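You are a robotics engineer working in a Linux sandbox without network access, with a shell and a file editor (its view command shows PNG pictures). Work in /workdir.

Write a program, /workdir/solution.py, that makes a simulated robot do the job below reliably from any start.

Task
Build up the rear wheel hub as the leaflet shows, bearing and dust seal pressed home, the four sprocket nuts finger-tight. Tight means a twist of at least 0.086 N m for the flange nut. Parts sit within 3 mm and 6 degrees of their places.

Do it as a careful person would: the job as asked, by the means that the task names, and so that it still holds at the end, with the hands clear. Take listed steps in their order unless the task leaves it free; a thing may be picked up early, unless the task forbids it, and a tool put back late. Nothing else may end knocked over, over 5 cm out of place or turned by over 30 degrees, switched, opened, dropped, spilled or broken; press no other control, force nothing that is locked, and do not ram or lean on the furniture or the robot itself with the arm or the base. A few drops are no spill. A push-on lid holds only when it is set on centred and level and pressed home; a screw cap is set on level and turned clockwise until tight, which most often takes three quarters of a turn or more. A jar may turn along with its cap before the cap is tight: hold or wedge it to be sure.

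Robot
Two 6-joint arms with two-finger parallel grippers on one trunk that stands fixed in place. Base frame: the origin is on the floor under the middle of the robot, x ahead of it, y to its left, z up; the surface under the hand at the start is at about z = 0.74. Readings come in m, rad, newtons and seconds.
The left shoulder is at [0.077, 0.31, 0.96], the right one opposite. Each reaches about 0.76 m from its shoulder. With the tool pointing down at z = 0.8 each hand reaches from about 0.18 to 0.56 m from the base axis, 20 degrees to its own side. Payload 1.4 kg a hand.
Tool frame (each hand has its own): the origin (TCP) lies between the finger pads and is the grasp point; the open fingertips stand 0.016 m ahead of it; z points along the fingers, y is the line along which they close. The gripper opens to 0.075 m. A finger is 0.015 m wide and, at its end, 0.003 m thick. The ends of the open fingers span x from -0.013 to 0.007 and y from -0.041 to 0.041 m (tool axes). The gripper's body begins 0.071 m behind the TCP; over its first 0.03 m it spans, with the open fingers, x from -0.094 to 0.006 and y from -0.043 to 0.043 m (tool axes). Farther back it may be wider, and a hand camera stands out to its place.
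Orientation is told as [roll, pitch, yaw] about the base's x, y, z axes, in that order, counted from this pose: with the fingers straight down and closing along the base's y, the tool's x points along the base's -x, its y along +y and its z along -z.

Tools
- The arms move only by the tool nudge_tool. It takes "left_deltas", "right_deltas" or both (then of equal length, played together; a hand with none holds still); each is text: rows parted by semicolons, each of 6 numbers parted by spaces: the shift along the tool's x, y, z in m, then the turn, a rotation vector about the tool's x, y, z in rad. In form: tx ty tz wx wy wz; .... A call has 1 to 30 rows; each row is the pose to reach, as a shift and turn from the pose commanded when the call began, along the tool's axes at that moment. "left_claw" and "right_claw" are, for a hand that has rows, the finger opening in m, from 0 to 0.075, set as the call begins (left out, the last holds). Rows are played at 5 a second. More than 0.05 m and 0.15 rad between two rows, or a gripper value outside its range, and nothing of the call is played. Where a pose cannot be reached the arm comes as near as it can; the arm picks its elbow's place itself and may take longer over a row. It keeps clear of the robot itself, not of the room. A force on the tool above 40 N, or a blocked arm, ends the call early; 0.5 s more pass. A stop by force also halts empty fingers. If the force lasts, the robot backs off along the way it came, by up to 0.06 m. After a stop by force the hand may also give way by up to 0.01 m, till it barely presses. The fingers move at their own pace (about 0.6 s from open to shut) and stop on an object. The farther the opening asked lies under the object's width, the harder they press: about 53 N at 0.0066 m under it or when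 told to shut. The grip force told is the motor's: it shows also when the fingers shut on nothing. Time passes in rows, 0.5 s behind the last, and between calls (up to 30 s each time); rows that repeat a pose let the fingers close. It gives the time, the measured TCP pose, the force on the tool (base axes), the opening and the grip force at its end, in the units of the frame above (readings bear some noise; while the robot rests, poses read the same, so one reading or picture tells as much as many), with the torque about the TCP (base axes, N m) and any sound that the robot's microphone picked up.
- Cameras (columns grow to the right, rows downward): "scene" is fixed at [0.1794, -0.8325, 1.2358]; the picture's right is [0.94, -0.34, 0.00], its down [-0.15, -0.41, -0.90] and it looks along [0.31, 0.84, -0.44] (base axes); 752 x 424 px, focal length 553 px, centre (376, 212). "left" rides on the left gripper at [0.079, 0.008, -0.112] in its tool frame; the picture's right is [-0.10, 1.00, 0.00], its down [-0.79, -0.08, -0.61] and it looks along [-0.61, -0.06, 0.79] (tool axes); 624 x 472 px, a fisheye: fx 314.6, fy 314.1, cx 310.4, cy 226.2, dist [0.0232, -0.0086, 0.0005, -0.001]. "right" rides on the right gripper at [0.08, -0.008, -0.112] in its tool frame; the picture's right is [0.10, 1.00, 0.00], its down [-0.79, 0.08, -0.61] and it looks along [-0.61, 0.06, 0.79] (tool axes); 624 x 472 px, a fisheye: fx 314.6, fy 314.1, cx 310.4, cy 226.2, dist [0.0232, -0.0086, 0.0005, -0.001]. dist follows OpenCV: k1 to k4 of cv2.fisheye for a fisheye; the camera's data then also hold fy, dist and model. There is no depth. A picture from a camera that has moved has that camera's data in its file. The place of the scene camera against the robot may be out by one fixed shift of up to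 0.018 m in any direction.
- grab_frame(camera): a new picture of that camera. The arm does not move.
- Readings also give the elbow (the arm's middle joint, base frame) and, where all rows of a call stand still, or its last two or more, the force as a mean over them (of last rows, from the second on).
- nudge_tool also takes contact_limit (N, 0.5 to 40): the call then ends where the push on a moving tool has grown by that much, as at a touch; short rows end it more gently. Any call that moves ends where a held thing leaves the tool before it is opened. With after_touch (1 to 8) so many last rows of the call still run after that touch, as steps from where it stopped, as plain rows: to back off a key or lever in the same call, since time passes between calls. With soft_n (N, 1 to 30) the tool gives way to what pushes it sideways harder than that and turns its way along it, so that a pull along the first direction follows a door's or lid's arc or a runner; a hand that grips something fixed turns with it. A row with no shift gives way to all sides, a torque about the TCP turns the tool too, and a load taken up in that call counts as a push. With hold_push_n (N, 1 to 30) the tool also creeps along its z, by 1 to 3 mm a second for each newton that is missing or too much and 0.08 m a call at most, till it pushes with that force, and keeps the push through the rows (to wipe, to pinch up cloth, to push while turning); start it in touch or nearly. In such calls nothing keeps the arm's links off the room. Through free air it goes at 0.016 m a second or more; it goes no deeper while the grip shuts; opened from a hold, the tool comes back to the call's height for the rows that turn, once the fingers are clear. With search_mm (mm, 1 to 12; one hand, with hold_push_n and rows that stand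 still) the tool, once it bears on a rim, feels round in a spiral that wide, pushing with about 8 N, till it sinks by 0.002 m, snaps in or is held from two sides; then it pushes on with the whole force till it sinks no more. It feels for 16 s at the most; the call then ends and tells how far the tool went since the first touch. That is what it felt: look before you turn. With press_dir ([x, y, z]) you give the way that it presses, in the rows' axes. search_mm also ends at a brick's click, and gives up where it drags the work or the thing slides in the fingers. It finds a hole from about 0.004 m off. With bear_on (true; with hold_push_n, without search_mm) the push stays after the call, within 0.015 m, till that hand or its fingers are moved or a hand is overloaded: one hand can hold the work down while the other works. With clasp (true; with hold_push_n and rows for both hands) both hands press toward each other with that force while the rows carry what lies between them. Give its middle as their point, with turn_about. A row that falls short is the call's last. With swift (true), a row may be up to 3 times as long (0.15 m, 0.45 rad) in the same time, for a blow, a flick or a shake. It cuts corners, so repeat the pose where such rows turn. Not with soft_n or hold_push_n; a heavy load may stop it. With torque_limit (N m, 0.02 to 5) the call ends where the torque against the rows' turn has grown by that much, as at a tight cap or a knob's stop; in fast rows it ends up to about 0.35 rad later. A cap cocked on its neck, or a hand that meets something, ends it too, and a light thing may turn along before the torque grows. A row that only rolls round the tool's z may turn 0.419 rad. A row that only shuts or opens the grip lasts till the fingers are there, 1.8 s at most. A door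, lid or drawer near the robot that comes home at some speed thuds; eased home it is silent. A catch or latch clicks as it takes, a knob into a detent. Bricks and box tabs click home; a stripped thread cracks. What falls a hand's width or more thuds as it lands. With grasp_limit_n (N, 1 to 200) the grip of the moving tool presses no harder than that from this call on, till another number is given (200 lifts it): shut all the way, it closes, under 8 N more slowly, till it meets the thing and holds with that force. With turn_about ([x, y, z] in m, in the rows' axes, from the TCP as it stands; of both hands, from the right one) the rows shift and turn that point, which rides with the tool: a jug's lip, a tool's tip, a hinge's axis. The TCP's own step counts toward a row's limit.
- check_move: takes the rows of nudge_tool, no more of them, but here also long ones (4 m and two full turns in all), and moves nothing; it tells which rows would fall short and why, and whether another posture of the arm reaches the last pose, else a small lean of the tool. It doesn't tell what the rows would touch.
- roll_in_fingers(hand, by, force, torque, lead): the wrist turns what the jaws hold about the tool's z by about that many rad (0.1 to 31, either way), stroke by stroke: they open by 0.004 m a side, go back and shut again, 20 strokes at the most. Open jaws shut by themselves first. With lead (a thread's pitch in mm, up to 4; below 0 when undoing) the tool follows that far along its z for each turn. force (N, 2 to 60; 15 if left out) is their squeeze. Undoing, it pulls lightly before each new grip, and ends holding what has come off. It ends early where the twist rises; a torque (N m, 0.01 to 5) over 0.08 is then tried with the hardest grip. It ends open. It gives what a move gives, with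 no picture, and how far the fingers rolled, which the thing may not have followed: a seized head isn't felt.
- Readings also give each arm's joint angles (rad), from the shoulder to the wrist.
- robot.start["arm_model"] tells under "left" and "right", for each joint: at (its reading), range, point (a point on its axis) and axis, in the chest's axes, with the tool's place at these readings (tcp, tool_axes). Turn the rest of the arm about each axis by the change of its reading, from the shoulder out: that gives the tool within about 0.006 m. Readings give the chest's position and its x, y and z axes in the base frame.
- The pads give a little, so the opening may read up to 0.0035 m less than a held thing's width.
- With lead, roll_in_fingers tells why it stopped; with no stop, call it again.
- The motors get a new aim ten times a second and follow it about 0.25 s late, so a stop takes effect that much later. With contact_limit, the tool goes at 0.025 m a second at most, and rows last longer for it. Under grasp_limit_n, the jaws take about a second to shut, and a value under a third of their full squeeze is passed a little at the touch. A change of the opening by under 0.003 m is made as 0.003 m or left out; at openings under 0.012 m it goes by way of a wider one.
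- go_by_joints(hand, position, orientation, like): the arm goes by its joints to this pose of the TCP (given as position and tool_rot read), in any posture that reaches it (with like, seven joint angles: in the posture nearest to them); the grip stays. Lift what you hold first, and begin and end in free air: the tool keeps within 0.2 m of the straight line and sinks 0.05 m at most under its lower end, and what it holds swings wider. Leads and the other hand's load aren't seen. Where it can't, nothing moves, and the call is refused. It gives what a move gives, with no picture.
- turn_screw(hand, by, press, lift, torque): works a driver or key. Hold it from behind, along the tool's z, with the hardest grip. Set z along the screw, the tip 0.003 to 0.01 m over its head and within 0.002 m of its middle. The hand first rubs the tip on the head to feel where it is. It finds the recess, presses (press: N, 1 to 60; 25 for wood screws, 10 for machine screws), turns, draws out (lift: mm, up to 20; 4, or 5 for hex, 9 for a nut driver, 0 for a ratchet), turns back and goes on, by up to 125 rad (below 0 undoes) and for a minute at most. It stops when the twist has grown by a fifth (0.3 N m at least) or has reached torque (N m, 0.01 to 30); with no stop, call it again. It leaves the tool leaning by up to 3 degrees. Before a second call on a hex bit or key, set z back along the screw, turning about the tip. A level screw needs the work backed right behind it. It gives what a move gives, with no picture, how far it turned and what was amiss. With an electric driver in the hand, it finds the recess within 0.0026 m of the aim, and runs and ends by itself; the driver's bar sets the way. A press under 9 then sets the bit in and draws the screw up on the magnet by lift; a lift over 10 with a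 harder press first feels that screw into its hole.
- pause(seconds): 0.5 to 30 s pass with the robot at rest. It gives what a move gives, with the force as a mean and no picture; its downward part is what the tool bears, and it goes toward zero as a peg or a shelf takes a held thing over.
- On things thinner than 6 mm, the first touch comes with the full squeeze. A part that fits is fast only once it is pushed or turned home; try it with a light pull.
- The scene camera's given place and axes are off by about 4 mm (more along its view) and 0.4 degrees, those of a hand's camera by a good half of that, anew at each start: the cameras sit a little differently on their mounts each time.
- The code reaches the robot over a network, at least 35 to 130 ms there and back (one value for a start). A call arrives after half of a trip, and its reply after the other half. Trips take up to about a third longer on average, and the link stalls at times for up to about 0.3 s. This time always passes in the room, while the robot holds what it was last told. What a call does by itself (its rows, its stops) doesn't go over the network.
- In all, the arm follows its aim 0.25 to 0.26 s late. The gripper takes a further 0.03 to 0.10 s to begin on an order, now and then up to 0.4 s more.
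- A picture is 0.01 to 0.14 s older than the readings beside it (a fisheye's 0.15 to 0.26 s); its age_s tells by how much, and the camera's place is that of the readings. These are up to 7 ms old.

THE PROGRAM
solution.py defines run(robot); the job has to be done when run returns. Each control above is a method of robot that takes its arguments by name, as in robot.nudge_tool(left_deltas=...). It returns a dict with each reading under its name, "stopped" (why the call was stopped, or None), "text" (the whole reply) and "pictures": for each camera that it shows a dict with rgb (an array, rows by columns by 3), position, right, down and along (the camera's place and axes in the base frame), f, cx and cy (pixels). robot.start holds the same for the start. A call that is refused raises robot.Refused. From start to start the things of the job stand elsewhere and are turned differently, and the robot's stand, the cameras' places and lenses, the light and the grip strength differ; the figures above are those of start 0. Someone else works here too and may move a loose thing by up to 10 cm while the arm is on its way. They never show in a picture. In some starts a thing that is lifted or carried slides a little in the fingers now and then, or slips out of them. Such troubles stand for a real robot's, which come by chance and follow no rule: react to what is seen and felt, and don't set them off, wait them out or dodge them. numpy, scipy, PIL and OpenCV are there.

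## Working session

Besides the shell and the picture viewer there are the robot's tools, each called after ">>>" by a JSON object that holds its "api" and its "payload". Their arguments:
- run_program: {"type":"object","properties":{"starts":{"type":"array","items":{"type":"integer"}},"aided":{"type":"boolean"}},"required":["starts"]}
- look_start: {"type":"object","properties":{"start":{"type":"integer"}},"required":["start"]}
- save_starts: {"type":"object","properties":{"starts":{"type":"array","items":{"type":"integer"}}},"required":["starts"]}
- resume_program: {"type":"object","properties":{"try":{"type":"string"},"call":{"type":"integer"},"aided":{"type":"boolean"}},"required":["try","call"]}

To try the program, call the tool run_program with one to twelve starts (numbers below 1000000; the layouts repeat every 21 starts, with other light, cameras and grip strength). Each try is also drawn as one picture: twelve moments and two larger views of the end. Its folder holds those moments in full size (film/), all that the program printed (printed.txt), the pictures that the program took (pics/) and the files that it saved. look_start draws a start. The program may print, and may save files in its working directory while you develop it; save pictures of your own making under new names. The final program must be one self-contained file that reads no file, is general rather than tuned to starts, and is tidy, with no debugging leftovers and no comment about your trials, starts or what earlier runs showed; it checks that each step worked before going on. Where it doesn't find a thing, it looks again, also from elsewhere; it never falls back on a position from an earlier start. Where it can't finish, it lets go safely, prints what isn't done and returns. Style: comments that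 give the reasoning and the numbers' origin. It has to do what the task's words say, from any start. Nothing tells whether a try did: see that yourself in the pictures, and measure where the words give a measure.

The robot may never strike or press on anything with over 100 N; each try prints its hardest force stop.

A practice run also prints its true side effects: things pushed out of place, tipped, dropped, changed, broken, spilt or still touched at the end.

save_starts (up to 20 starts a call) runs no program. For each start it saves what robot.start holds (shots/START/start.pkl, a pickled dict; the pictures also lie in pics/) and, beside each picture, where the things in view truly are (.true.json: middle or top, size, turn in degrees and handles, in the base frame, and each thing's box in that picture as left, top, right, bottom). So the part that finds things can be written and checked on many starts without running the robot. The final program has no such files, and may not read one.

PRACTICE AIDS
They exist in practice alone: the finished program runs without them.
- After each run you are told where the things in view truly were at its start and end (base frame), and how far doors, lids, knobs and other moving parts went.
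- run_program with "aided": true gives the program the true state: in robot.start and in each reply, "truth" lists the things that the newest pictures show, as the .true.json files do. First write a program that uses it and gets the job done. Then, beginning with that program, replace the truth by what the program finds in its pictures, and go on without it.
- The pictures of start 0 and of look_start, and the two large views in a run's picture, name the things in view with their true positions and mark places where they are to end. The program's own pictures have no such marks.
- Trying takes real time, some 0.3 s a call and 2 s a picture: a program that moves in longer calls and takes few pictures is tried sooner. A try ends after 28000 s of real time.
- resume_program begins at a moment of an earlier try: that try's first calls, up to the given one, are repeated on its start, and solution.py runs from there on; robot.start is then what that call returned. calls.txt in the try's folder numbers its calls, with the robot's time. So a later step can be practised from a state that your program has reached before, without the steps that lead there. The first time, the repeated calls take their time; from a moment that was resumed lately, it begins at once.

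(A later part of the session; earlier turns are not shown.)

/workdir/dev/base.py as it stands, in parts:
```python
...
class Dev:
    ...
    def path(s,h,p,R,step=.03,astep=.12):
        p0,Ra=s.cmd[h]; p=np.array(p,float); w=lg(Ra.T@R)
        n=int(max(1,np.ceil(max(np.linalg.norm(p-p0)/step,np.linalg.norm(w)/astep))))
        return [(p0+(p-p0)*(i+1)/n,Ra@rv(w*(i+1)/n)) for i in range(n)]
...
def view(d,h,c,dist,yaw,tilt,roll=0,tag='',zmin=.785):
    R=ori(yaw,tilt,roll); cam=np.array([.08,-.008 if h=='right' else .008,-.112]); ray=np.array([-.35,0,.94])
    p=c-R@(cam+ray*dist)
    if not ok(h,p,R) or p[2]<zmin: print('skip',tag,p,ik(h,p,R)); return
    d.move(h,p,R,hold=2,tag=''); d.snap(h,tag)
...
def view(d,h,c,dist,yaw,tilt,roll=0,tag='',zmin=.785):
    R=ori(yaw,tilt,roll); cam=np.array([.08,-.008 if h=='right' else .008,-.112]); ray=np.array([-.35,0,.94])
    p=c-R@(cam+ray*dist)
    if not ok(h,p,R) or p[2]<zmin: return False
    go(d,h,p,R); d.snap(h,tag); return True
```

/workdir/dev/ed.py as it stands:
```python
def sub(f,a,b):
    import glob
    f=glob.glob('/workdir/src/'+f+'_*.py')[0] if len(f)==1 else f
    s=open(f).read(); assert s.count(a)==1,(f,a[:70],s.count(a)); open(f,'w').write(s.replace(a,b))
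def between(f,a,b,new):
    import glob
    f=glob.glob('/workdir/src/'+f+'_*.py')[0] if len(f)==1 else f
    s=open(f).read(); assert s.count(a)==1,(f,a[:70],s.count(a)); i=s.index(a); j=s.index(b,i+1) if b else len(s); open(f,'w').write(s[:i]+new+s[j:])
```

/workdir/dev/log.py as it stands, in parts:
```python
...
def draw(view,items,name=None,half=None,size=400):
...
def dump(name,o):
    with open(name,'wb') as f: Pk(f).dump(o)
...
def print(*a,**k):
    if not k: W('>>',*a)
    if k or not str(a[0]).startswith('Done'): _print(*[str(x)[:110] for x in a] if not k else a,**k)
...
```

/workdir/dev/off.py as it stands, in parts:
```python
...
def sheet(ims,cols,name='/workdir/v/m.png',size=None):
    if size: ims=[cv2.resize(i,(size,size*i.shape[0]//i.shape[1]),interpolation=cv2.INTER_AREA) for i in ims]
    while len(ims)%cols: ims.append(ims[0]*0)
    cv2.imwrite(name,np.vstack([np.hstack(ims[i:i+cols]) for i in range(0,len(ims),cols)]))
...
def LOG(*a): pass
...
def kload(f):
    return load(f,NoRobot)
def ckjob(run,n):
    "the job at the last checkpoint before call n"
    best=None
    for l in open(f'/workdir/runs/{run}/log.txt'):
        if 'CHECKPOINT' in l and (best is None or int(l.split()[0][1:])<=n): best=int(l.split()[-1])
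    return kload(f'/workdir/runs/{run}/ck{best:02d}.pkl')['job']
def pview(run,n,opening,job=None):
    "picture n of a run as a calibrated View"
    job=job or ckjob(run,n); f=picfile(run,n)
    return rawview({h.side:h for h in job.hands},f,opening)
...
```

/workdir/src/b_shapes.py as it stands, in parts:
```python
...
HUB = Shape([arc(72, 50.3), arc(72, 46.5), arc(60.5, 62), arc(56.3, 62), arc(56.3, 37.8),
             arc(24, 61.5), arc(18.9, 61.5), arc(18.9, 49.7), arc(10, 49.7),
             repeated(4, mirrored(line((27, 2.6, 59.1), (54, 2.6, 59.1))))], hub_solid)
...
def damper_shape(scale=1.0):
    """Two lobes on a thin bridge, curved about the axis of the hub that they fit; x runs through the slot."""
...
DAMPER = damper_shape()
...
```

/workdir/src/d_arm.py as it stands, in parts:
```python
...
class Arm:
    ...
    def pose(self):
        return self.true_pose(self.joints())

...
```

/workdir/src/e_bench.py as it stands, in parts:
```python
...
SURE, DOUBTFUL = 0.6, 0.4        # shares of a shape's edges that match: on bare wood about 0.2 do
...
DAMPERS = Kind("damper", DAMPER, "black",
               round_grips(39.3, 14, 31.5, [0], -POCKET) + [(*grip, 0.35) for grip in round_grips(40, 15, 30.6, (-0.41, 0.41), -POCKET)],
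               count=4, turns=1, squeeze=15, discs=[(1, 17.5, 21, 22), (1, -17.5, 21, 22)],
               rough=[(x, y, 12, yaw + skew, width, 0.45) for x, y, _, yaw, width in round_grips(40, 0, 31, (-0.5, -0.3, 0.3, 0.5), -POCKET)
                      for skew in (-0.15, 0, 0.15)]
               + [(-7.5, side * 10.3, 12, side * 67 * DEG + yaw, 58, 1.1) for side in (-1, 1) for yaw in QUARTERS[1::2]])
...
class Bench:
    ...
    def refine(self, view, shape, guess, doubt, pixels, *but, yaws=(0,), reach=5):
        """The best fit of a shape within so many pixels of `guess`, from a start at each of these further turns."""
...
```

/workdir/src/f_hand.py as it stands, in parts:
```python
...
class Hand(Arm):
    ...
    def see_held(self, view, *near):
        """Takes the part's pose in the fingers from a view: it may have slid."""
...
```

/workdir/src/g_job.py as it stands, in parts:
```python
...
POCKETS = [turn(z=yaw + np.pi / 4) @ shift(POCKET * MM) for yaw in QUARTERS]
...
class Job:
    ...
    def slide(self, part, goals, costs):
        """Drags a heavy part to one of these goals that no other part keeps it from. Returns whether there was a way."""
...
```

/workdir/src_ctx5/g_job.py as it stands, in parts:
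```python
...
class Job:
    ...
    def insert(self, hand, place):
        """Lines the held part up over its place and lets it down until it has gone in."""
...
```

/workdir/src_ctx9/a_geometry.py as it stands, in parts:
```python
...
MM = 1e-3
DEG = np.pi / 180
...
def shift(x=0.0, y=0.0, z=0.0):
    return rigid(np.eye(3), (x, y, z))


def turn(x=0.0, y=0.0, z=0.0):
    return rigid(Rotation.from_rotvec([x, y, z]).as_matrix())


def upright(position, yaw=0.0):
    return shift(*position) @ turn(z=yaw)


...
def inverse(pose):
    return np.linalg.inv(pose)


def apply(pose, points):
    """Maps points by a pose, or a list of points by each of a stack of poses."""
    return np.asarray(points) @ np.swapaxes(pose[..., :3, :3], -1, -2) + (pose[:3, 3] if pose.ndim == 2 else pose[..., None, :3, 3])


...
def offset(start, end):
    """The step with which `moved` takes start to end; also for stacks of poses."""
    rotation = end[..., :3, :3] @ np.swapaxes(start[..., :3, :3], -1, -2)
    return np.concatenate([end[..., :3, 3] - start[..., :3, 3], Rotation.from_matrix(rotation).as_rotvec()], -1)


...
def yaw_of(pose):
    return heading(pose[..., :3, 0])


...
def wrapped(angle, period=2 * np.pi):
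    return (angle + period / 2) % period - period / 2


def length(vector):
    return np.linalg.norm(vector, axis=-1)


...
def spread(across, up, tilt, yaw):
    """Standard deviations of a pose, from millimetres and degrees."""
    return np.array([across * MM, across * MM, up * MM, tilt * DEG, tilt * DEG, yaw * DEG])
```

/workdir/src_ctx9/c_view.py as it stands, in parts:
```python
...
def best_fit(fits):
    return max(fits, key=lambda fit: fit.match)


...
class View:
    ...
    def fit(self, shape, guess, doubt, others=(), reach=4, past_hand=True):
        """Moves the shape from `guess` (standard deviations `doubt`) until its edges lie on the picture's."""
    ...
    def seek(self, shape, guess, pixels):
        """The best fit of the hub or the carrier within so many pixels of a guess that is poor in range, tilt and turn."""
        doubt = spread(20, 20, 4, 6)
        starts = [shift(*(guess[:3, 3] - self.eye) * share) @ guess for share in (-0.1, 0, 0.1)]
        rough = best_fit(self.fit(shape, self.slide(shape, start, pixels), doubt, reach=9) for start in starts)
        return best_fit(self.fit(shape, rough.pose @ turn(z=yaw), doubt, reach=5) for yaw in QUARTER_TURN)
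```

```bash
cd /workdir; for r in runs/056_* runs/053_*; do awk -v r=$(basename $r) '/fetch damper/{f=1} f&&/ grip /{print r,$0; f=0}' $r/log.txt; done | cut -c1-120 | awk '{print $1,$2,$5,$7,$9,$10,$11,$12,$13,$14}' | sort -k4 -n | head -30
```

```text
053_start108 #238 w32.2 0.25 [0.6 -0.0 1.2 -0.6 0.9 -1.4]
056_start130 #356 w31.8 0.27 [0.8 -0.8 -0.1 -0.8 -0.2 -1.3]
056_start132 #294 w31.8 0.28 [1.2 -1.1 1.2 -0.3 0.1 -2.6]
053_start80 #303 w32.3 0.30 [0.4 0.9 2.7 -0.4 0.6 -2.2]
053_start74 #413 w31.9 0.31 [1.0 0.6 0.8 0.1 -0.5 1.2]
056_start129 #253 w31.6 0.31 [0.8 -1.7 1.4 -0.7 0.0 -2.2]
056_start128 #369 w31.9 0.34 [0.2 -0.9 0.1 -0.1 0.3 -4.1]
056_start142 #355 w31.8 0.34 [0.7 0.8 2.9 -0.1 0.5 3.9]
053_start70 #240 w31.8 0.35 [-0.1 0.2 1.5 0.2 1.2 3.4]
056_start128 #233 w32.3 0.35 [-0.1 1.0 1.3 0.6 0.7 -1.9]
056_start128 #494 w31.0 0.38 [-0.3 2.4 -0.1 0.9 0.5 1.0]
056_start128 #540 w30.9 0.38 [1.0 1.8 -0.4 0.4 0.4 -0.3]
056_start128 #582 w30.7 0.38 [-0.1 2.7 -1.3 0.6 0.3 0.4]
053_start63 #243 w33.3 0.42 [1.2 -0.3 1.0 0.1 -0.7 -0.7]
056_start145 #239 w31.7 0.43 [-0.2 0.5 1.9 -0.2 0.6 0.6]
056_start145 #389 w31.9 0.44 [0.0 0.3 1.1 0.4 2.2 -3.2]
056_start145 #189 w32.6 0.48 [0.9 2.5 1.6 1.1 1.3 -2.7]
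056_start144 #450 w32.5 0.49 [0.4 1.5 2.3 0.5 0.1 -4.6]
053_start72 #365 w31.4 0.50 [0.2 2.2 0.3 0.2 0.1 -0.8]
053_start72 #274 w33.3 0.54 [1.1 0.5 2.6 -0.2 0.3 -1.0]
056_start126 #244 w32.3 0.55 [0.5 1.4 2.2 0.7 1.0 -4.1]
056_start144 #494 w33.6 0.56 [1.6 -1.8 2.6 -0.9 -0.4 -1.9]
053_start63 #324 w31.3 0.57 [0.2 -0.3 0.3 0.3 1.0 -4.0]
053_start72 #232 w31.8 0.58 [-0.1 -0.6 0.4 0.7 0.1 3.7]
056_start129 #444 w31.6 0.58 [0.4 -0.2 0.4 0.5 -0.7 4.4]
053_start63 #283 w33.7 0.61 [1.6 2.0 1.2 -1.2 -0.1 1.3]
053_start70 #289 w31.8 0.62 [0.2 -0.2 0.9 0.8 0.5 -5.3]
056_start130 #297 w33.6 0.62 [1.6 -0.4 3.8 0.8 -0.2 -1.9]
056_start132 #355 w33.5 0.62 [1.5 -1.0 4.1 0.2 0.2 -1.5]
056_start144 #542 w31.6 0.62 [0.3 0.6 0.7 0.0 -0.2 4.3]
```

```bash
cd /workdir; cat > dev/a1.py <<'E'
from off import *
import re
runs=sys.argv[1:]
rows=[]
for r in runs:
    L=open(f'/workdir/runs/{r}/log.txt').read().split('\n'); cur=None; first=False
    for l in L:
        if ' fetch ' in l or ' ferry ' in l or ' flip ' in l: cur=l.split()[3]; first=True
        if ' gauge ' in l and cur=='damper':
            m=float(l.split(' m ')[1].split()[0]); n=int(l.split()[0][1:])
            if m<0.58: rows.append((r,n,m))
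print(len(rows))
for r,n,m in rows[:60]:
    S=kload(f'/workdir/runs/{r}/k/{n:04d}_gauge.pkl'); v=S['view']; base=S['base']; guess=S['fit'].pose
    near=[(p.shape,p.pose) for p in S['parts'] if length(p.pose[:2,3]-base.pose[:2,3])<p.kind.radius+.1]
    doubt=spread(0.3,0.3,0.2+300*DAMPERS.radius**2,2)
    out=[]
    for yaw in np.arange(-4,5)*.06:
        st=v.slide(DAMPERS.gripped,guess@turn(z=yaw),16,near)
        f=v.fit(DAMPERS.gripped,st,doubt*[1,1,1,3,3,2],near,reach=7); out.append(f)
    b=best_fit(out)
    out2=[v.fit(DAMPERS.gripped,f.pose,doubt*[4,4,6,3,3,2],near,reach=5) for f in out]; b2=best_fit(out2)
    T=[t for t in S['truth'] if 'damper' in t['name']]; t=max(T,key=lambda t:t['centre'][2])
    tb=[t for t in S['truth'] if 'hub' in t['name']][0]
    ye=lambda P: wrapped((yaw_of(P)-yaw_of(base.pose))-(t['yaw']-tb['yaw'])*DEG+np.pi/4,np.pi/2)/DEG
    print(r,n,'%.2f ye%.1f'%(m,ye(guess)),'| %.2f ye%.1f'%(b.match,ye(b.pose)),(offset(guess,b.pose)*([1e3]*3+[57.3]*3)).round(1),'| %.2f ye%.1f'%(b2.match,ye(b2.pose)),(offset(guess,b2.pose)*([1e3]*3+[57.3]*3)).round(1),'tilt',t.get('tilt'))
E
cd dev; time python a1.py 056_start128 056_start130 056_start132 056_start129 056_start145 056_start142 2>&1 | cut -c1-200
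```

```text
49
056_start128 237 0.52 ye43.7 | 0.53 ye43.3 [ 0.1  0.2  0.   0.8  0.  -0.4] | 0.57 ye44.4 [ 0.9  0.3  1.2 -0.8 -0.6  0.7] tilt 1
056_start128 239 0.52 ye44.4 | 0.53 ye43.8 [ 0.1 -0.4  0.1 -0.8 -0.3 -0.6] | 0.58 ye44.9 [ 0.8  0.4  1.2 -0.8 -0.8  0.5] tilt 1
056_start128 241 0.55 ye44.5 | 0.56 ye44.5 [-0.2  0.2  0.1  0.4  0.5 -0. ] | 0.60 ye44.5 [ 0.9  0.8  1.4  0.9 -0.4  0. ] tilt 1
056_start128 250 0.52 ye-44.9 | 0.54 ye45.0 [-0.1  0.3  0.1  0.7  0.4 -0.1] | 0.55 ye44.6 [ 1.9  0.7  2.   0.2 -2.1 -0.5] tilt 0
056_start128 287 0.53 ye44.9 | 0.53 ye44.8 [-0.1  0.   0.  -0.1 -0.  -0.1] | 0.53 ye44.9 [-0.7  0.8  0.9 -0.1  0.5 -0. ] tilt 1
056_start128 289 0.54 ye44.9 | 0.60 ye45.0 [ 0.4  0.1  0.1  0.3 -1.4  0.1] | 0.59 ye44.9 [-0.1  0.4  0.4  0.1 -0.6 -0. ] tilt 1
056_start128 291 0.55 ye-44.8 | 0.57 ye-44.5 [ 0.2  0.1  0.1  0.  -0.8  0.3] | 0.58 ye-44.7 [ 0.1  0.2  0.3  0.  -0.6  0.1] tilt 1
056_start128 295 0.57 ye44.7 | 0.57 ye44.7 [-0.   0.   0.  -0.   0.1 -0. ] | 0.58 ye44.7 [-0.2  0.2  0.3  0.   0.1 -0. ] tilt 1
056_start128 298 0.55 ye45.0 | 0.55 ye-44.6 [-0.  -0.   0.   0.   0.4  0.4] | 0.56 ye44.4 [-0.2 -0.6 -0.  -0.4  1.4 -0.5] tilt 2
056_start128 373 0.41 ye-43.0 | 0.44 ye42.4 [-0.3  0.3  0.  -1.7 -1.3 -4.6] | 0.59 ye44.5 [-1.6 -1.   2.1 -0.7  0.  -2.5] tilt 1
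056_start128 375 0.39 ye-44.3 | 0.41 ye44.8 [-0.1 -0.1  0.1 -1.   0.1 -1. ] | 0.56 ye-44.5 [-1.  -0.7  2.   0.   0.4 -0.2] tilt 1
056_start128 378 0.39 ye-44.6 | 0.39 ye-44.5 [ 0.3  1.2  0.7  2.6 -0.1  0. ] | 0.55 ye44.4 [ 1.6  0.3  1.8  1.7 -3.6 -1.1] tilt 6
056_start128 380 0.39 ye44.8 | 0.37 ye-44.3 [ 5.6  4.1  3.8 -0.5  1.7  0.9] | 0.50 ye-44.9 [ 3.3  3.   6.7 -1.2  3.6  0.4] tilt 6
056_start128 382 0.32 ye45.0 | 0.40 ye-44.2 [ 5.3  4.4  4.  -0.8  1.8  0.8] | 0.52 ye-45.0 [ 3.   3.2  6.8 -1.7  3.7  0. ] tilt 4
056_start128 385 0.31 ye44.8 | 0.37 ye43.6 [ 5.6  4.7  4.3 -1.2 -1.  -1.2] | 0.49 ye44.6 [ 4.1  2.9  6.9 -1.9 -0.3 -0.3] tilt 2
056_start128 502 0.54 ye44.7 | 0.55 ye44.7 [ 0. -0.  0. -0. -0.  0.] | 0.55 ye44.7 [-0.1  0.3  0.2  0.1 -0.  -0.1] tilt 1
056_start128 508 0.57 ye45.0 | 0.58 ye45.0 [ 0.  -0.   0.  -0.1 -0.   0. ] | 0.57 ye45.0 [-0.   0.1  0.1 -0.1 -0.   0. ] tilt 1
056_start128 511 0.50 ye-44.8 | 0.61 ye45.0 [ 0.1 -0.5  0.5 -2.4 -2.2 -0.3] | 0.62 ye45.0 [ 0.2 -1.   0.2 -2.8 -2.2 -0.3] tilt 4
056_start128 513 0.46 ye44.8 | 0.58 ye43.8 [ 0.1 -0.4  0.4 -2.6 -1.  -1. ] | 0.55 ye44.3 [-0.5  0.3  1.1 -2.6 -0.6 -0.5] tilt 3
056_start128 515 0.53 ye-45.0 | 0.61 ye44.6 [-0.1 -0.3  0.2 -1.5 -0.5 -0.5] | 0.61 ye44.6 [-0.1 -0.5  0.2 -1.6 -0.7 -0.4] tilt 2
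056_start128 546 0.57 ye44.1 | 0.55 ye-44.9 [ 0.1  0.   0.1 -0.1 -1.2  1.1] | 0.56 ye-44.8 [-0.   0.4  0.4  0.  -1.3  1.1] tilt 1
056_start128 551 0.46 ye43.7 | 0.63 ye-44.8 [ 0.1 -0.2  0.2 -1.3 -1.9  1.6] | 0.64 ye-44.7 [ 0.2 -0.4 -0.  -1.3 -2.1  1.6] tilt 4
056_start128 553 0.52 ye43.4 | 0.58 ye44.5 [ 0.1 -0.1  0.1 -0.3 -1.9  1.1] | 0.58 ye44.5 [ 0.3 -0.1  0.  -0.1 -2.4  1.1] tilt 2
056_start128 557 0.57 ye43.8 | 0.56 ye-44.6 [ 0.2  0.1  0.   0.8 -2.1  1.6] | 0.57 ye-44.7 [ 0.2  0.1  0.   0.9 -2.3  1.5] tilt 2
056_start128 586 0.57 ye44.5 | 0.58 ye44.6 [-0.   0.1  0.1 -0.   0.   0. ] | 0.63 ye44.5 [-0.4  0.9  0.9  0.1  0.2 -0. ] tilt 1
056_start128 592 0.55 ye-44.4 | 0.55 ye-44.3 [-0.   0.   0.   0.   0.1  0. ] | 0.56 ye-44.6 [-0.1  0.8  0.5  0.3 -0.1 -0.2] tilt 1
056_start128 597 0.46 ye-38.1 | 0.43 ye39.9 [  1.    0.6  -0.3  -0.4   0.7 -12. ] | 0.46 ye41.0 [  1.3   0.7  -0.   -0.7  -0.1 -10.9] tilt 10
056_start130 303 0.57 ye44.6 | 0.57 ye44.6 [-0.  -0.1  0.1 -0.1  0.1 -0. ] | 0.61 ye44.6 [-0.2 -0.4  0.7 -0.2  0.1  0. ] tilt 0
056_start130 306 0.53 ye-44.8 | 0.53 ye-44.8 [-0.2 -0.   0.  -0.   0.4  0.1] | 0.60 ye-44.9 [-0.3 -1.5  1.8 -1.5 -0.6 -0.1] tilt 0
056_start130 365 0.51 ye45.0 | 0.59 ye44.6 [ 0.1  0.   0.1 -0.2  0.7 -0.4] | 0.64 ye-44.5 [-1.2  0.6  1.7  0.6  0.4  0.5] tilt 1
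056_start130 421 0.57 ye-44.9 | 0.58 ye-44.9 [-0.2 -0.1  0.  -0.2  0.3 -0. ] | 0.62 ye-44.9 [-0.4 -0.4  0.8  0.1  0.5 -0. ] tilt 1
056_start130 423 0.57 ye45.0 | 0.57 ye45.0 [-0.1 -0.1  0.1 -0.2  0.2  0. ] | 0.63 ye44.9 [-0.4 -0.5  0.9 -0.1  0.2 -0. ] tilt 1
056_start132 361 0.57 ye44.9 | 0.57 ye44.9 [-0.   0.1  0.1  0.1 -0.1  0. ] | 0.61 ye44.9 [-0.9  0.7  1.4  0.4  1.2  0. ] tilt 1
056_start132 363 0.56 ye-45.0 | 0.56 ye45.0 [-0.1  0.   0.1 -0.   0.2 -0. ] | 0.63 ye-45.0 [-0.6  0.6  1.2  0.4  0.5  0. ] tilt 2
056_start129 448 0.52 ye-44.8 | 0.55 ye-44.4 [-0.3  0.2 -0.1  0.1  1.   0.5] | 0.57 ye-44.5 [-0.6  0.4  1.1 -0.2  0.9  0.3] tilt 1
056_start129 450 0.54 ye-44.7 | 0.60 ye-44.2 [ 0.2  0.2  0.2  0.4 -1.9  0.5] | 0.69 ye-44.4 [-0.5  0.8  1.7  0.8 -1.7  0.3] tilt 0
056_start129 454 0.51 ye44.5 | 0.63 ye-44.9 [ 0.2  0.1  0.2  0.1 -1.7  0.6] | 0.75 ye-45.0 [-0.5  0.5  1.3  0.  -1.4  0.5] tilt 1
056_start129 456 0.49 ye-45.0 | 0.60 ye-44.3 [ 0.3  0.3  0.2  0.6 -2.   0.6] | 0.72 ye-44.5 [-0.4  0.6  1.4  0.5 -1.7  0.4] tilt 1
056_start129 458 0.56 ye-44.7 | 0.60 ye-43.7 [ 0.   0.7 -0.2  1.1  0.6  1.1] | 0.74 ye-44.6 [-0.2  0.3  1.5  0.1 -2.2  0.1] tilt 1
056_start129 467 0.37 ye-44.0 | 0.66 ye-44.5 [-0.8  0.7 -0.6  2.5  4.1 -0.4] | 0.66 ye-44.5 [-2.   2.   1.1  4.   5.1 -0.4] tilt 9
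056_start145 193 0.56 ye-44.8 | 0.65 ye44.5 [-0.  -0.1  0.1  0.7  0.2 -0.7] | 0.71 ye-44.8 [ 0.6  0.7  1.4  0.6 -0.1 -0. ] tilt 1
056_start145 202 0.51 ye-44.7 | 0.60 ye44.0 [ 0.1  0.9 -0.2  2.6 -0.5 -1.4] | 0.70 ye-44.6 [0.7 0.7 1.6 0.1 0.  0.1] tilt 0
056_start145 211 0.54 ye-44.5 | 0.60 ye43.9 [-0.1  1.1 -0.3  3.  -0.3 -1.6] | 0.58 ye43.7 [ 1.9  2.   1.7  3.3 -2.6 -1.8] tilt 1
056_start145 393 0.52 ye-42.0 | 0.54 ye44.0 [-0.1 -0.6  0.3 -2.8  1.6 -4. ] | 0.65 ye-44.7 [-1.   0.1  1.5 -3.   1.1 -2.7] tilt 2
056_start145 395 0.56 ye-42.6 | 0.54 ye-44.7 [-0.3 -0.5  0.3 -2.7 -0.1 -2. ] | 0.68 ye-44.8 [-1.1  0.2  1.6 -2.7  0.4 -2.1] tilt 3
056_start145 397 0.56 ye-42.9 | 0.53 ye-44.9 [-0.4 -0.5  0.3 -2.1 -0.1 -1.9] | 0.69 ye-44.7 [-1.   0.3  1.7 -1.7 -0.1 -1.8] tilt 2
056_start145 399 0.50 ye-44.5 | 0.56 ye-44.6 [-0.1 -0.1  0.2 -0.5 -0.1 -0.1] | 0.67 ye-44.8 [-0.9  0.5  1.4 -0.5  0.6 -0.3] tilt 2
056_start145 401 0.54 ye-45.0 | 0.56 ye44.9 [-0.2 -0.1  0.2 -0.4  0.3 -0.1] | 0.67 ye44.9 [-0.7  0.6  1.2  0.2  0.4 -0.1] tilt 1
056_start142 437 0.33 ye42.7 | 0.42 ye44.0 [ 4.4  2.8 -2.5 -0.2 -1.2  1.3] | 0.53 ye43.9 [ 4.6  3.4 -1.2  0.6 -0.5  1.2] tilt 6
real	0m29.688s
user	0m29.313s
sys	0m0.239s
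```

```bash
cd /workdir; cat > dev/a2.py <<'E'
from off import *
rows=[]
for r in sorted(os.listdir('/workdir/runs')):
    if r[:3] not in('053','056'): continue
    cur=None
    for l in open(f'/workdir/runs/{r}/log.txt'):
        if ' fetch ' in l or ' ferry ' in l or ' flip ' in l: cur=l.split()[3]; k=0
        if ' gauge ' in l and cur=='damper':
            z=float(l.split('[')[1].split()[2]); k+=1
            rows.append((r,int(l.split()[0][1:]),k,z))
out=[]
for r,n,k,z in rows:
    S=kload(f'/workdir/runs/{r}/k/{n:04d}_gauge.pkl'); v=S['view']; base=S['base']; f0=S['fit']; guess=f0.pose
    near=[(p.shape,p.pose) for p in S['parts'] if length(p.pose[:2,3]-base.pose[:2,3])<p.kind.radius+.1]
    doubt=spread(0.3,0.3,0.2+300*DAMPERS.radius**2,2)
    T=[t for t in S['truth'] if 'damper' in t['name']]; tb=[t for t in S['truth'] if 'hub' in t['name']]
    if not T or not tb: continue
    tb=tb[0]; b=np.array([*tb['centre'][:2],tb['foot_top_z'][0]])
    est=lambda P: apply(P,(0,0,.011))-base.pose[:3,3]
    t=min(T,key=lambda t:length(np.array(t['centre'])-b-est(guess)))
    tr=np.array(t['centre'])-b
    R=(base.pose@np.eye(4))[:3,:3]
    res=[]
    for shape,dd in ((None,None),(DAMPERS.gripped,[4,4,6,3,3,2]),(DAMPER,[4,4,6,3,3,2]),(damper_shape(.99) if 0 else DAMPERS.gripped,[2,2,2,3,3,2])):
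        f=f0 if shape is None else v.fit(shape,v.fit(shape,guess,doubt*dd,near,reach=7).pose,doubt*dd,near,reach=4)
        e=(tr-est(f.pose))@guess[:3,:3]
        res+= [f.match,*e*1e3]
    out.append((r,n,k,z,t.get('tilt'),*res))
pickle.dump(out,open('/workdir/v/a2.pkl','wb'))
A=np.array([o[2:] for o in out],float)
for name,sel in (('first',A[:,0]==1),('hover',(A[:,1]>63)&(A[:,0]>1)),('low',A[:,1]<=63)):
    B=A[sel]; print(name,len(B))
    for i,lab in enumerate(('cur','wide.98','wide1','mid.98')):
        C=B[:,3+4*i:7+4*i]; print('  ',lab,'m %.2f'%C[:,0].mean(),'mean',C[:,1:].mean(0).round(2),'sd',C[:,1:].std(0).round(2),'lat p50/90/max',np.percentile(length(C[:,1:3]),(50,90,100)).round(2))
E
cd dev; time python a2.py 2>&1 | cut -c1-200
```

```text
first 94
   cur m 0.65 mean [-0.16 -0.05  1.41] sd [0.53 1.44 0.66] lat p50/90/max [1.25 2.21 4.7 ]
   wide.98 m 0.70 mean [-0.2   0.04  0.51] sd [0.51 0.9  0.45] lat p50/90/max [0.75 1.67 2.33]
   wide1 m 0.70 mean [-0.08 -0.04  2.61] sd [0.59 2.32 0.7 ] lat p50/90/max [2.17 3.39 4.36]
   mid.98 m 0.68 mean [-0.18  0.01  0.97] sd [0.52 1.17 0.49] lat p50/90/max [0.94 1.89 4.1 ]
hover 365
   cur m 0.64 mean [-0.14 -0.17  1.25] sd [0.5  1.67 0.88] lat p50/90/max [1.2  2.44 6.11]
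   wide.98 m 0.68 mean [-0.21  0.04  0.23] sd [0.5  1.07 0.83] lat p50/90/max [0.86 1.86 4.86]
   wide1 m 0.67 mean [-0.14 -0.08  1.95] sd [0.58 2.15 1.11] lat p50/90/max [1.85 3.48 4.79]
   mid.98 m 0.66 mean [-0.17 -0.08  0.87] sd [0.49 1.38 0.79] lat p50/90/max [0.99 2.16 5.83]
low 111
   cur m 0.63 mean [-0.31 -0.06  1.59] sd [0.56 1.78 1.48] lat p50/90/max [1.19 2.46 5.73]
   wide.98 m 0.67 mean [-0.4   0.22  0.45] sd [0.61 1.73 1.41] lat p50/90/max [0.91 2.47 7.87]
   wide1 m 0.66 mean [-0.31  0.13  1.92] sd [0.67 2.03 1.37] lat p50/90/max [1.4  3.   7.73]
   mid.98 m 0.65 mean [-0.34 -0.01  1.28] sd [0.57 1.64 1.53] lat p50/90/max [1.   2.27 5.84]
real	1m26.128s
user	1m25.069s
sys	0m0.337s
```

```bash
cd /workdir; cp -r src src_ctx12; python - <<'E'
import sys; sys.path.insert(0,'dev')
from ed import *
between('f','''        # One picture tells little of a small part's range and tilt, so these''','''        self.grip = inverse(view.tool) @ fit.pose
        LOG("held"''','''        if kind is DAMPERS:
            # Its curved sides let a damper turn and ride up as it is squeezed, or as it meets a rib.
            doubt, yaws, gain = spread(1.2, 1.8, 0.7, 3), (0, -0.1, 0.1, -0.2, 0.2), 0.04
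        else:
            # One picture tells little of a small part's range and tilt, so these are let be unless it has clearly shifted.
            doubt, yaws, gain = spread(0.3, 0.3, 0.2 + 300 * kind.radius ** 2, 2), (0,), 0.12
        fit = view.fit(kind.gripped, guess, doubt, near, reach=4)
        if fit.match < SURE + 0.05:
            starts = [view.slide(kind.gripped, guess @ turn(z=yaw), 16, near) for yaw in yaws]
            shifted = best_fit(view.fit(kind.gripped, start, doubt * [1, 1, 1, 3, 3, 2], near, reach=7) for start in starts)
            fit = shifted if shifted.match > fit.match + gain else fit
''')
E
grep -n "def between" -A8 dev/ed.py; sed -n '/def see_held/,/return fit/p' src/f_hand.py
cat > dev/a3.py <<'E'
from off import *
seqs=[]
for r in sorted(os.listdir('/workdir/runs')):
    if r[:3] not in('053','056'): continue
    cur=None
    for l in open(f'/workdir/runs/{r}/log.txt'):
        if ' fetch ' in l or ' ferry ' in l or ' flip ' in l:
            cur=l.split()[3]
            if cur=='damper': seqs.append((r,[]))
        if ' gauge ' in l and cur=='damper': seqs[-1][1].append((int(l.split()[0][1:]),float(l.split('[')[1].split()[2])))
out=[]
class H: pass
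for r,ns in seqs:
  h=H(); h.grip=None
  for k,(n,z) in enumerate(ns):
    S=kload(f'/workdir/runs/{r}/k/{n:04d}_gauge.pkl'); v=S['view']; base=S['base']; f0=S['fit']; guess=f0.pose
    near=[(p.shape,p.pose) for p in S['parts'] if length(p.pose[:2,3]-base.pose[:2,3])<p.kind.radius+.1]
    if h.grip is None: h.grip=inverse(v.tool)@guess
    h.part=S['held']; f1=Hand.see_held(h,v,*near)
    T=[t for t in S['truth'] if 'damper' in t['name']]; tb=[t for t in S['truth'] if 'hub' in t['name']]
    if not T or not tb: continue
    tb=tb[0]; b=np.array([*tb['centre'][:2],tb['foot_top_z'][0]])
    est=lambda P: apply(P,(0,0,.011))-base.pose[:3,3]
    t=min(T,key=lambda t:length(np.array(t['centre'])-b-est(guess)))
    tr=np.array(t['centre'])-b
    res=[]
    for f in (f0,f1):
        e=(tr-est(f.pose))@guess[:3,:3]
        ye=wrapped((yaw_of(f.pose)-yaw_of(base.pose))-(t['yaw']-tb['yaw'])*DEG,np.pi/2)/DEG
        res+= [f.match,*e*1e3,ye]
    out.append((r,n,k+1,z,t.get('tilt'),*res))
A=np.array([o[2:] for o in out],float)
for name,sel in (('first',A[:,0]==1),('hover',(A[:,1]>63)&(A[:,0]>1)),('low',A[:,1]<=63)):
    B=A[sel]; print(name,len(B))
    for i,lab in enumerate(('cur','new')):
        C=B[:,3+5*i:8+5*i]; print('  ',lab,'m %.2f'%C[:,0].mean(),'mean',C[:,1:].mean(0).round(2),'sd',C[:,1:].std(0).round(2),'lat p50/90/max',np.percentile(length(C[:,1:3]),(50,90,100)).round(2))
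for o in out:
    if length(np.array(o[11:13]))>2.8: print(o[:5],np.round(o[5:],1))
E
cd dev; time python a3.py 2>&1 | cut -c1-200
```

```text
5:def between(f,a,b,new):
6-    import glob
7-    f=glob.glob('/workdir/src/'+f+'_*.py')[0] if len(f)==1 else f
8-    s=open(f).read(); assert s.count(a)==1,(f,a[:70],s.count(a)); i=s.index(a); j=s.index(b,i+1) if b else len(s); open(f,'w').write(s[:i]+new+s[j:])
    def see_held(self, view, *near):
        """Takes the part's pose in the fingers from a view: it may have slid."""
        kind, guess = self.part.kind, view.tool @ self.grip
        if kind is DAMPERS:
            # Its curved sides let a damper turn and ride up as it is squeezed, or as it meets a rib.
            doubt, yaws, gain = spread(1.2, 1.8, 0.7, 3), (0, -0.1, 0.1, -0.2, 0.2), 0.04
        else:
            # One picture tells little of a small part's range and tilt, so these are let be unless it has clearly shifted.
            doubt, yaws, gain = spread(0.3, 0.3, 0.2 + 300 * kind.radius ** 2, 2), (0,), 0.12
        fit = view.fit(kind.gripped, guess, doubt, near, reach=4)
        if fit.match < SURE + 0.05:
            starts = [view.slide(kind.gripped, guess @ turn(z=yaw), 16, near) for yaw in yaws]
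            shifted = best_fit(view.fit(kind.gripped, start, doubt * [1, 1, 1, 3, 3, 2], near, reach=7) for start in starts)
            fit = shifted if shifted.match > fit.match + gain else fit
        self.grip = inverse(view.tool) @ fit.pose
        LOG("held", self, view, fit, guess)
        return fit
first 94
   cur m 0.65 mean [-0.16 -0.05  1.41  0.  ] sd [0.53 1.44 0.66 0.61] lat p50/90/max [1.25 2.21 4.7 ]
   new m 0.70 mean [-0.19  0.03  0.75 -0.03] sd [0.52 1.03 0.45 0.45] lat p50/90/max [0.82 1.78 3.31]
hover 365
   cur m 0.64 mean [-0.14 -0.17  1.25  0.09] sd [0.5  1.67 0.88 0.49] lat p50/90/max [1.2  2.44 6.11]
   new m 0.68 mean [-0.2   0.07  0.21  0.11] sd [0.48 0.89 0.63 0.4 ] lat p50/90/max [0.82 1.58 2.51]
low 111
   cur m 0.63 mean [-0.31 -0.06  1.59  0.15] sd [0.56 1.78 1.48 0.88] lat p50/90/max [1.19 2.46 5.73]
   new m 0.67 mean [-0.37  0.13  0.35  0.06] sd [0.52 1.22 0.94 0.59] lat p50/90/max [0.91 1.89 6.01]
('053_start72', 369, 1, 76.2, 2) [ 0.5  0.  -4.7  4.7  1.2  0.6 -0.1 -3.3  1.5  0.4]
('056_start128', 378, 3, 45.6, 6) [ 0.4 -1.8  4.2  9.7  0.4  0.5 -1.8  5.1  6.3  0.5]
('056_start129', 467, 10, 51.0, 9) [ 0.4 -0.2  2.4  3.   1.   0.5 -1.1 -5.9  2.3  1.9]
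('056_start142', 437, 6, 51.5, 6) [ 0.3 -1.5  1.   1.5 -2.3  0.5 -1.2 -4.7  2.6 -1.1]
real	0m54.648s
user	0m53.851s
sys	0m0.643s
```

```bash
cd /workdir; cat > dev/b1.py <<'E'
from off import *
run='056_start128'
job=ckjob(run,443)
S=kload(f'/workdir/runs/{run}/k/0385_gauge.pkl'); base=S['base']
print([t for t in S['truth'] if 'damper' in t['name']][:4])
ims=[]
for n,op in ((443,.0455),):
    v=pview(run,n,op,job)
    place=min(POCKETS,key=lambda P:length((base.pose@P)[:2,3]-(.4365,-.1182)))
    guess=base.pose@place@shift(z=.0605)
    others=[(p.shape,p.pose) for p in S['parts'] if p.fitted]
    B=Bench(); B.parts=[p for p in S['parts'] if p.fitted]
    for px in (20,30,45):
      for d in (DAMPERS.doubt(8),spread(8,4,5,8)):
        f=B.refine(v,DAMPER,guess,d,px,yaws=(0,-.15,.15),reach=7); print(px,'%.2f'%f.match,(offset(guess,f.pose)*([1e3]*3+[57.3]*3)).round(1))
    ims+=[draw(v,[(DAMPER,guess,others)],half=130),draw(v,[(DAMPER,f.pose,others)],half=130)]
sheet(ims,2)
E
cd dev; python b1.py 2>&1 | cut -c1-400
```

```text
[{'name': 'rubber damper', 'centre': [0.386, -0.091, 0.789], 'size': [0.035, 0.074, 0.022], 'yaw': -148.0, 'tilt': 0, 'foot_top_z': [0.778, 0.8]}, {'name': 'rubber damper', 'centre': [0.399, -0.04, 0.789], 'size': [0.035, 0.074, 0.022], 'yaw': 121.0, 'tilt': 0, 'foot_top_z': [0.778, 0.8]}, {'name': 'rubber damper', 'centre': [0.441, -0.099, 0.813], 'size': [0.035, 0.074, 0.022], 'yaw': -59.0, 'til
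20 0.32 [-1.9 -1.6  2.7 -0.3 -0.4 -2.3]
20 0.46 [-0.3 -1.4  4.2  1.8 -7.4 -1.8]
30 0.32 [-1.9 -1.6  2.7 -0.3 -0.4 -2.3]
30 0.46 [-0.3 -1.4  4.2  1.8 -7.4 -1.8]
45 0.32 [-1.9 -1.6  2.7 -0.3 -0.4 -2.3]
45 0.46 [-0.3 -1.4  4.2  1.8 -7.4 -1.8]
```

View /workdir/v/m.png

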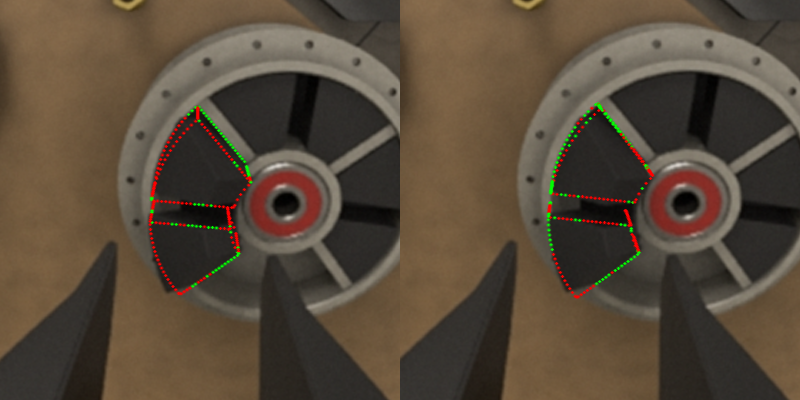

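```bash
cd /workdir; cat > dev/b1.py <<'E'
from off import *
run='056_start128'
job=ckjob(run,443)
S=kload(f'/workdir/runs/{run}/k/0385_gauge.pkl'); base=S['base']
print([t for t in S['truth'] if 'damper' in t['name']][2])
ims=[]
n,op=443,.0455
v=pview(run,n,op,job)
f=v.seek(HUB,base.pose,30); print('hub',f.match,(offset(base.pose,f.pose)*([1e3]*3+[57.3]*3)).round(1))
place=min(POCKETS,key=lambda P:length((base.pose@P)[:2,3]-(.4365,-.1182)))
guess=base.pose@place@shift(z=.0605)
others=[(p.shape,p.pose) for p in S['parts'] if p.fitted]
R=[]
t=time.time()
for yaw in np.arange(-3,4)*.1:
  for x,y in ((0,0),(4,0),(-4,0),(0,5),(0,-5)):
    st=guess@upright((x*MM,y*MM,0),yaw)
    f=v.fit(DAMPER,st,spread(4,2,3,5),others,reach=9); R.append((f.match,yaw,x,y,f))
print(time.time()-t)
R.sort(key=lambda r:-r[0])
for r in R[:6]: print(np.round(r[:4],2),(offset(guess,r[4].pose)*([1e3]*3+[57.3]*3)).round(1))
ims+=[draw(v,[(DAMPER,R[0][4].pose,others)],half=100),draw(v,[(DAMPER,R[3][4].pose,others)],half=100)]
sheet(ims,2)
E
cd dev; python b1.py 2>&1 | cut -c1-400
```

```text
{'name': 'rubber damper', 'centre': [0.441, -0.099, 0.813], 'size': [0.035, 0.074, 0.022], 'yaw': -59.0, 'tilt': 2, 'foot_top_z': [0.8, 0.826]}
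hub 0.6820307880759225 [ 0.2 -0.1  0.7 -0.3  0.1  0.2]
1.079172134399414
[0.44 0.   0.   0.  ] [ 0.1 -1.2  2.9  1.5 -6.8 -1.9]
[ 0.43 -0.1   0.    0.  ] [ 0.  -1.4  2.9  0.3 -6.  -2.5]
[ 0.43 -0.1   4.    0.  ] [ 0.2 -1.4  3.2  0.9 -6.6 -2.8]
[0.41 0.3  0.   0.  ] [-1.8 -0.6 -0.4 -4.   5.6 12.7]
[0.41 0.1  0.   0.  ] [-0.7 -0.6  2.5  3.6 -3.6  1.9]
[0.41 0.   0.   5.  ] [-1.2 -1.8  3.2 -6.3  6.3 -1.2]
```

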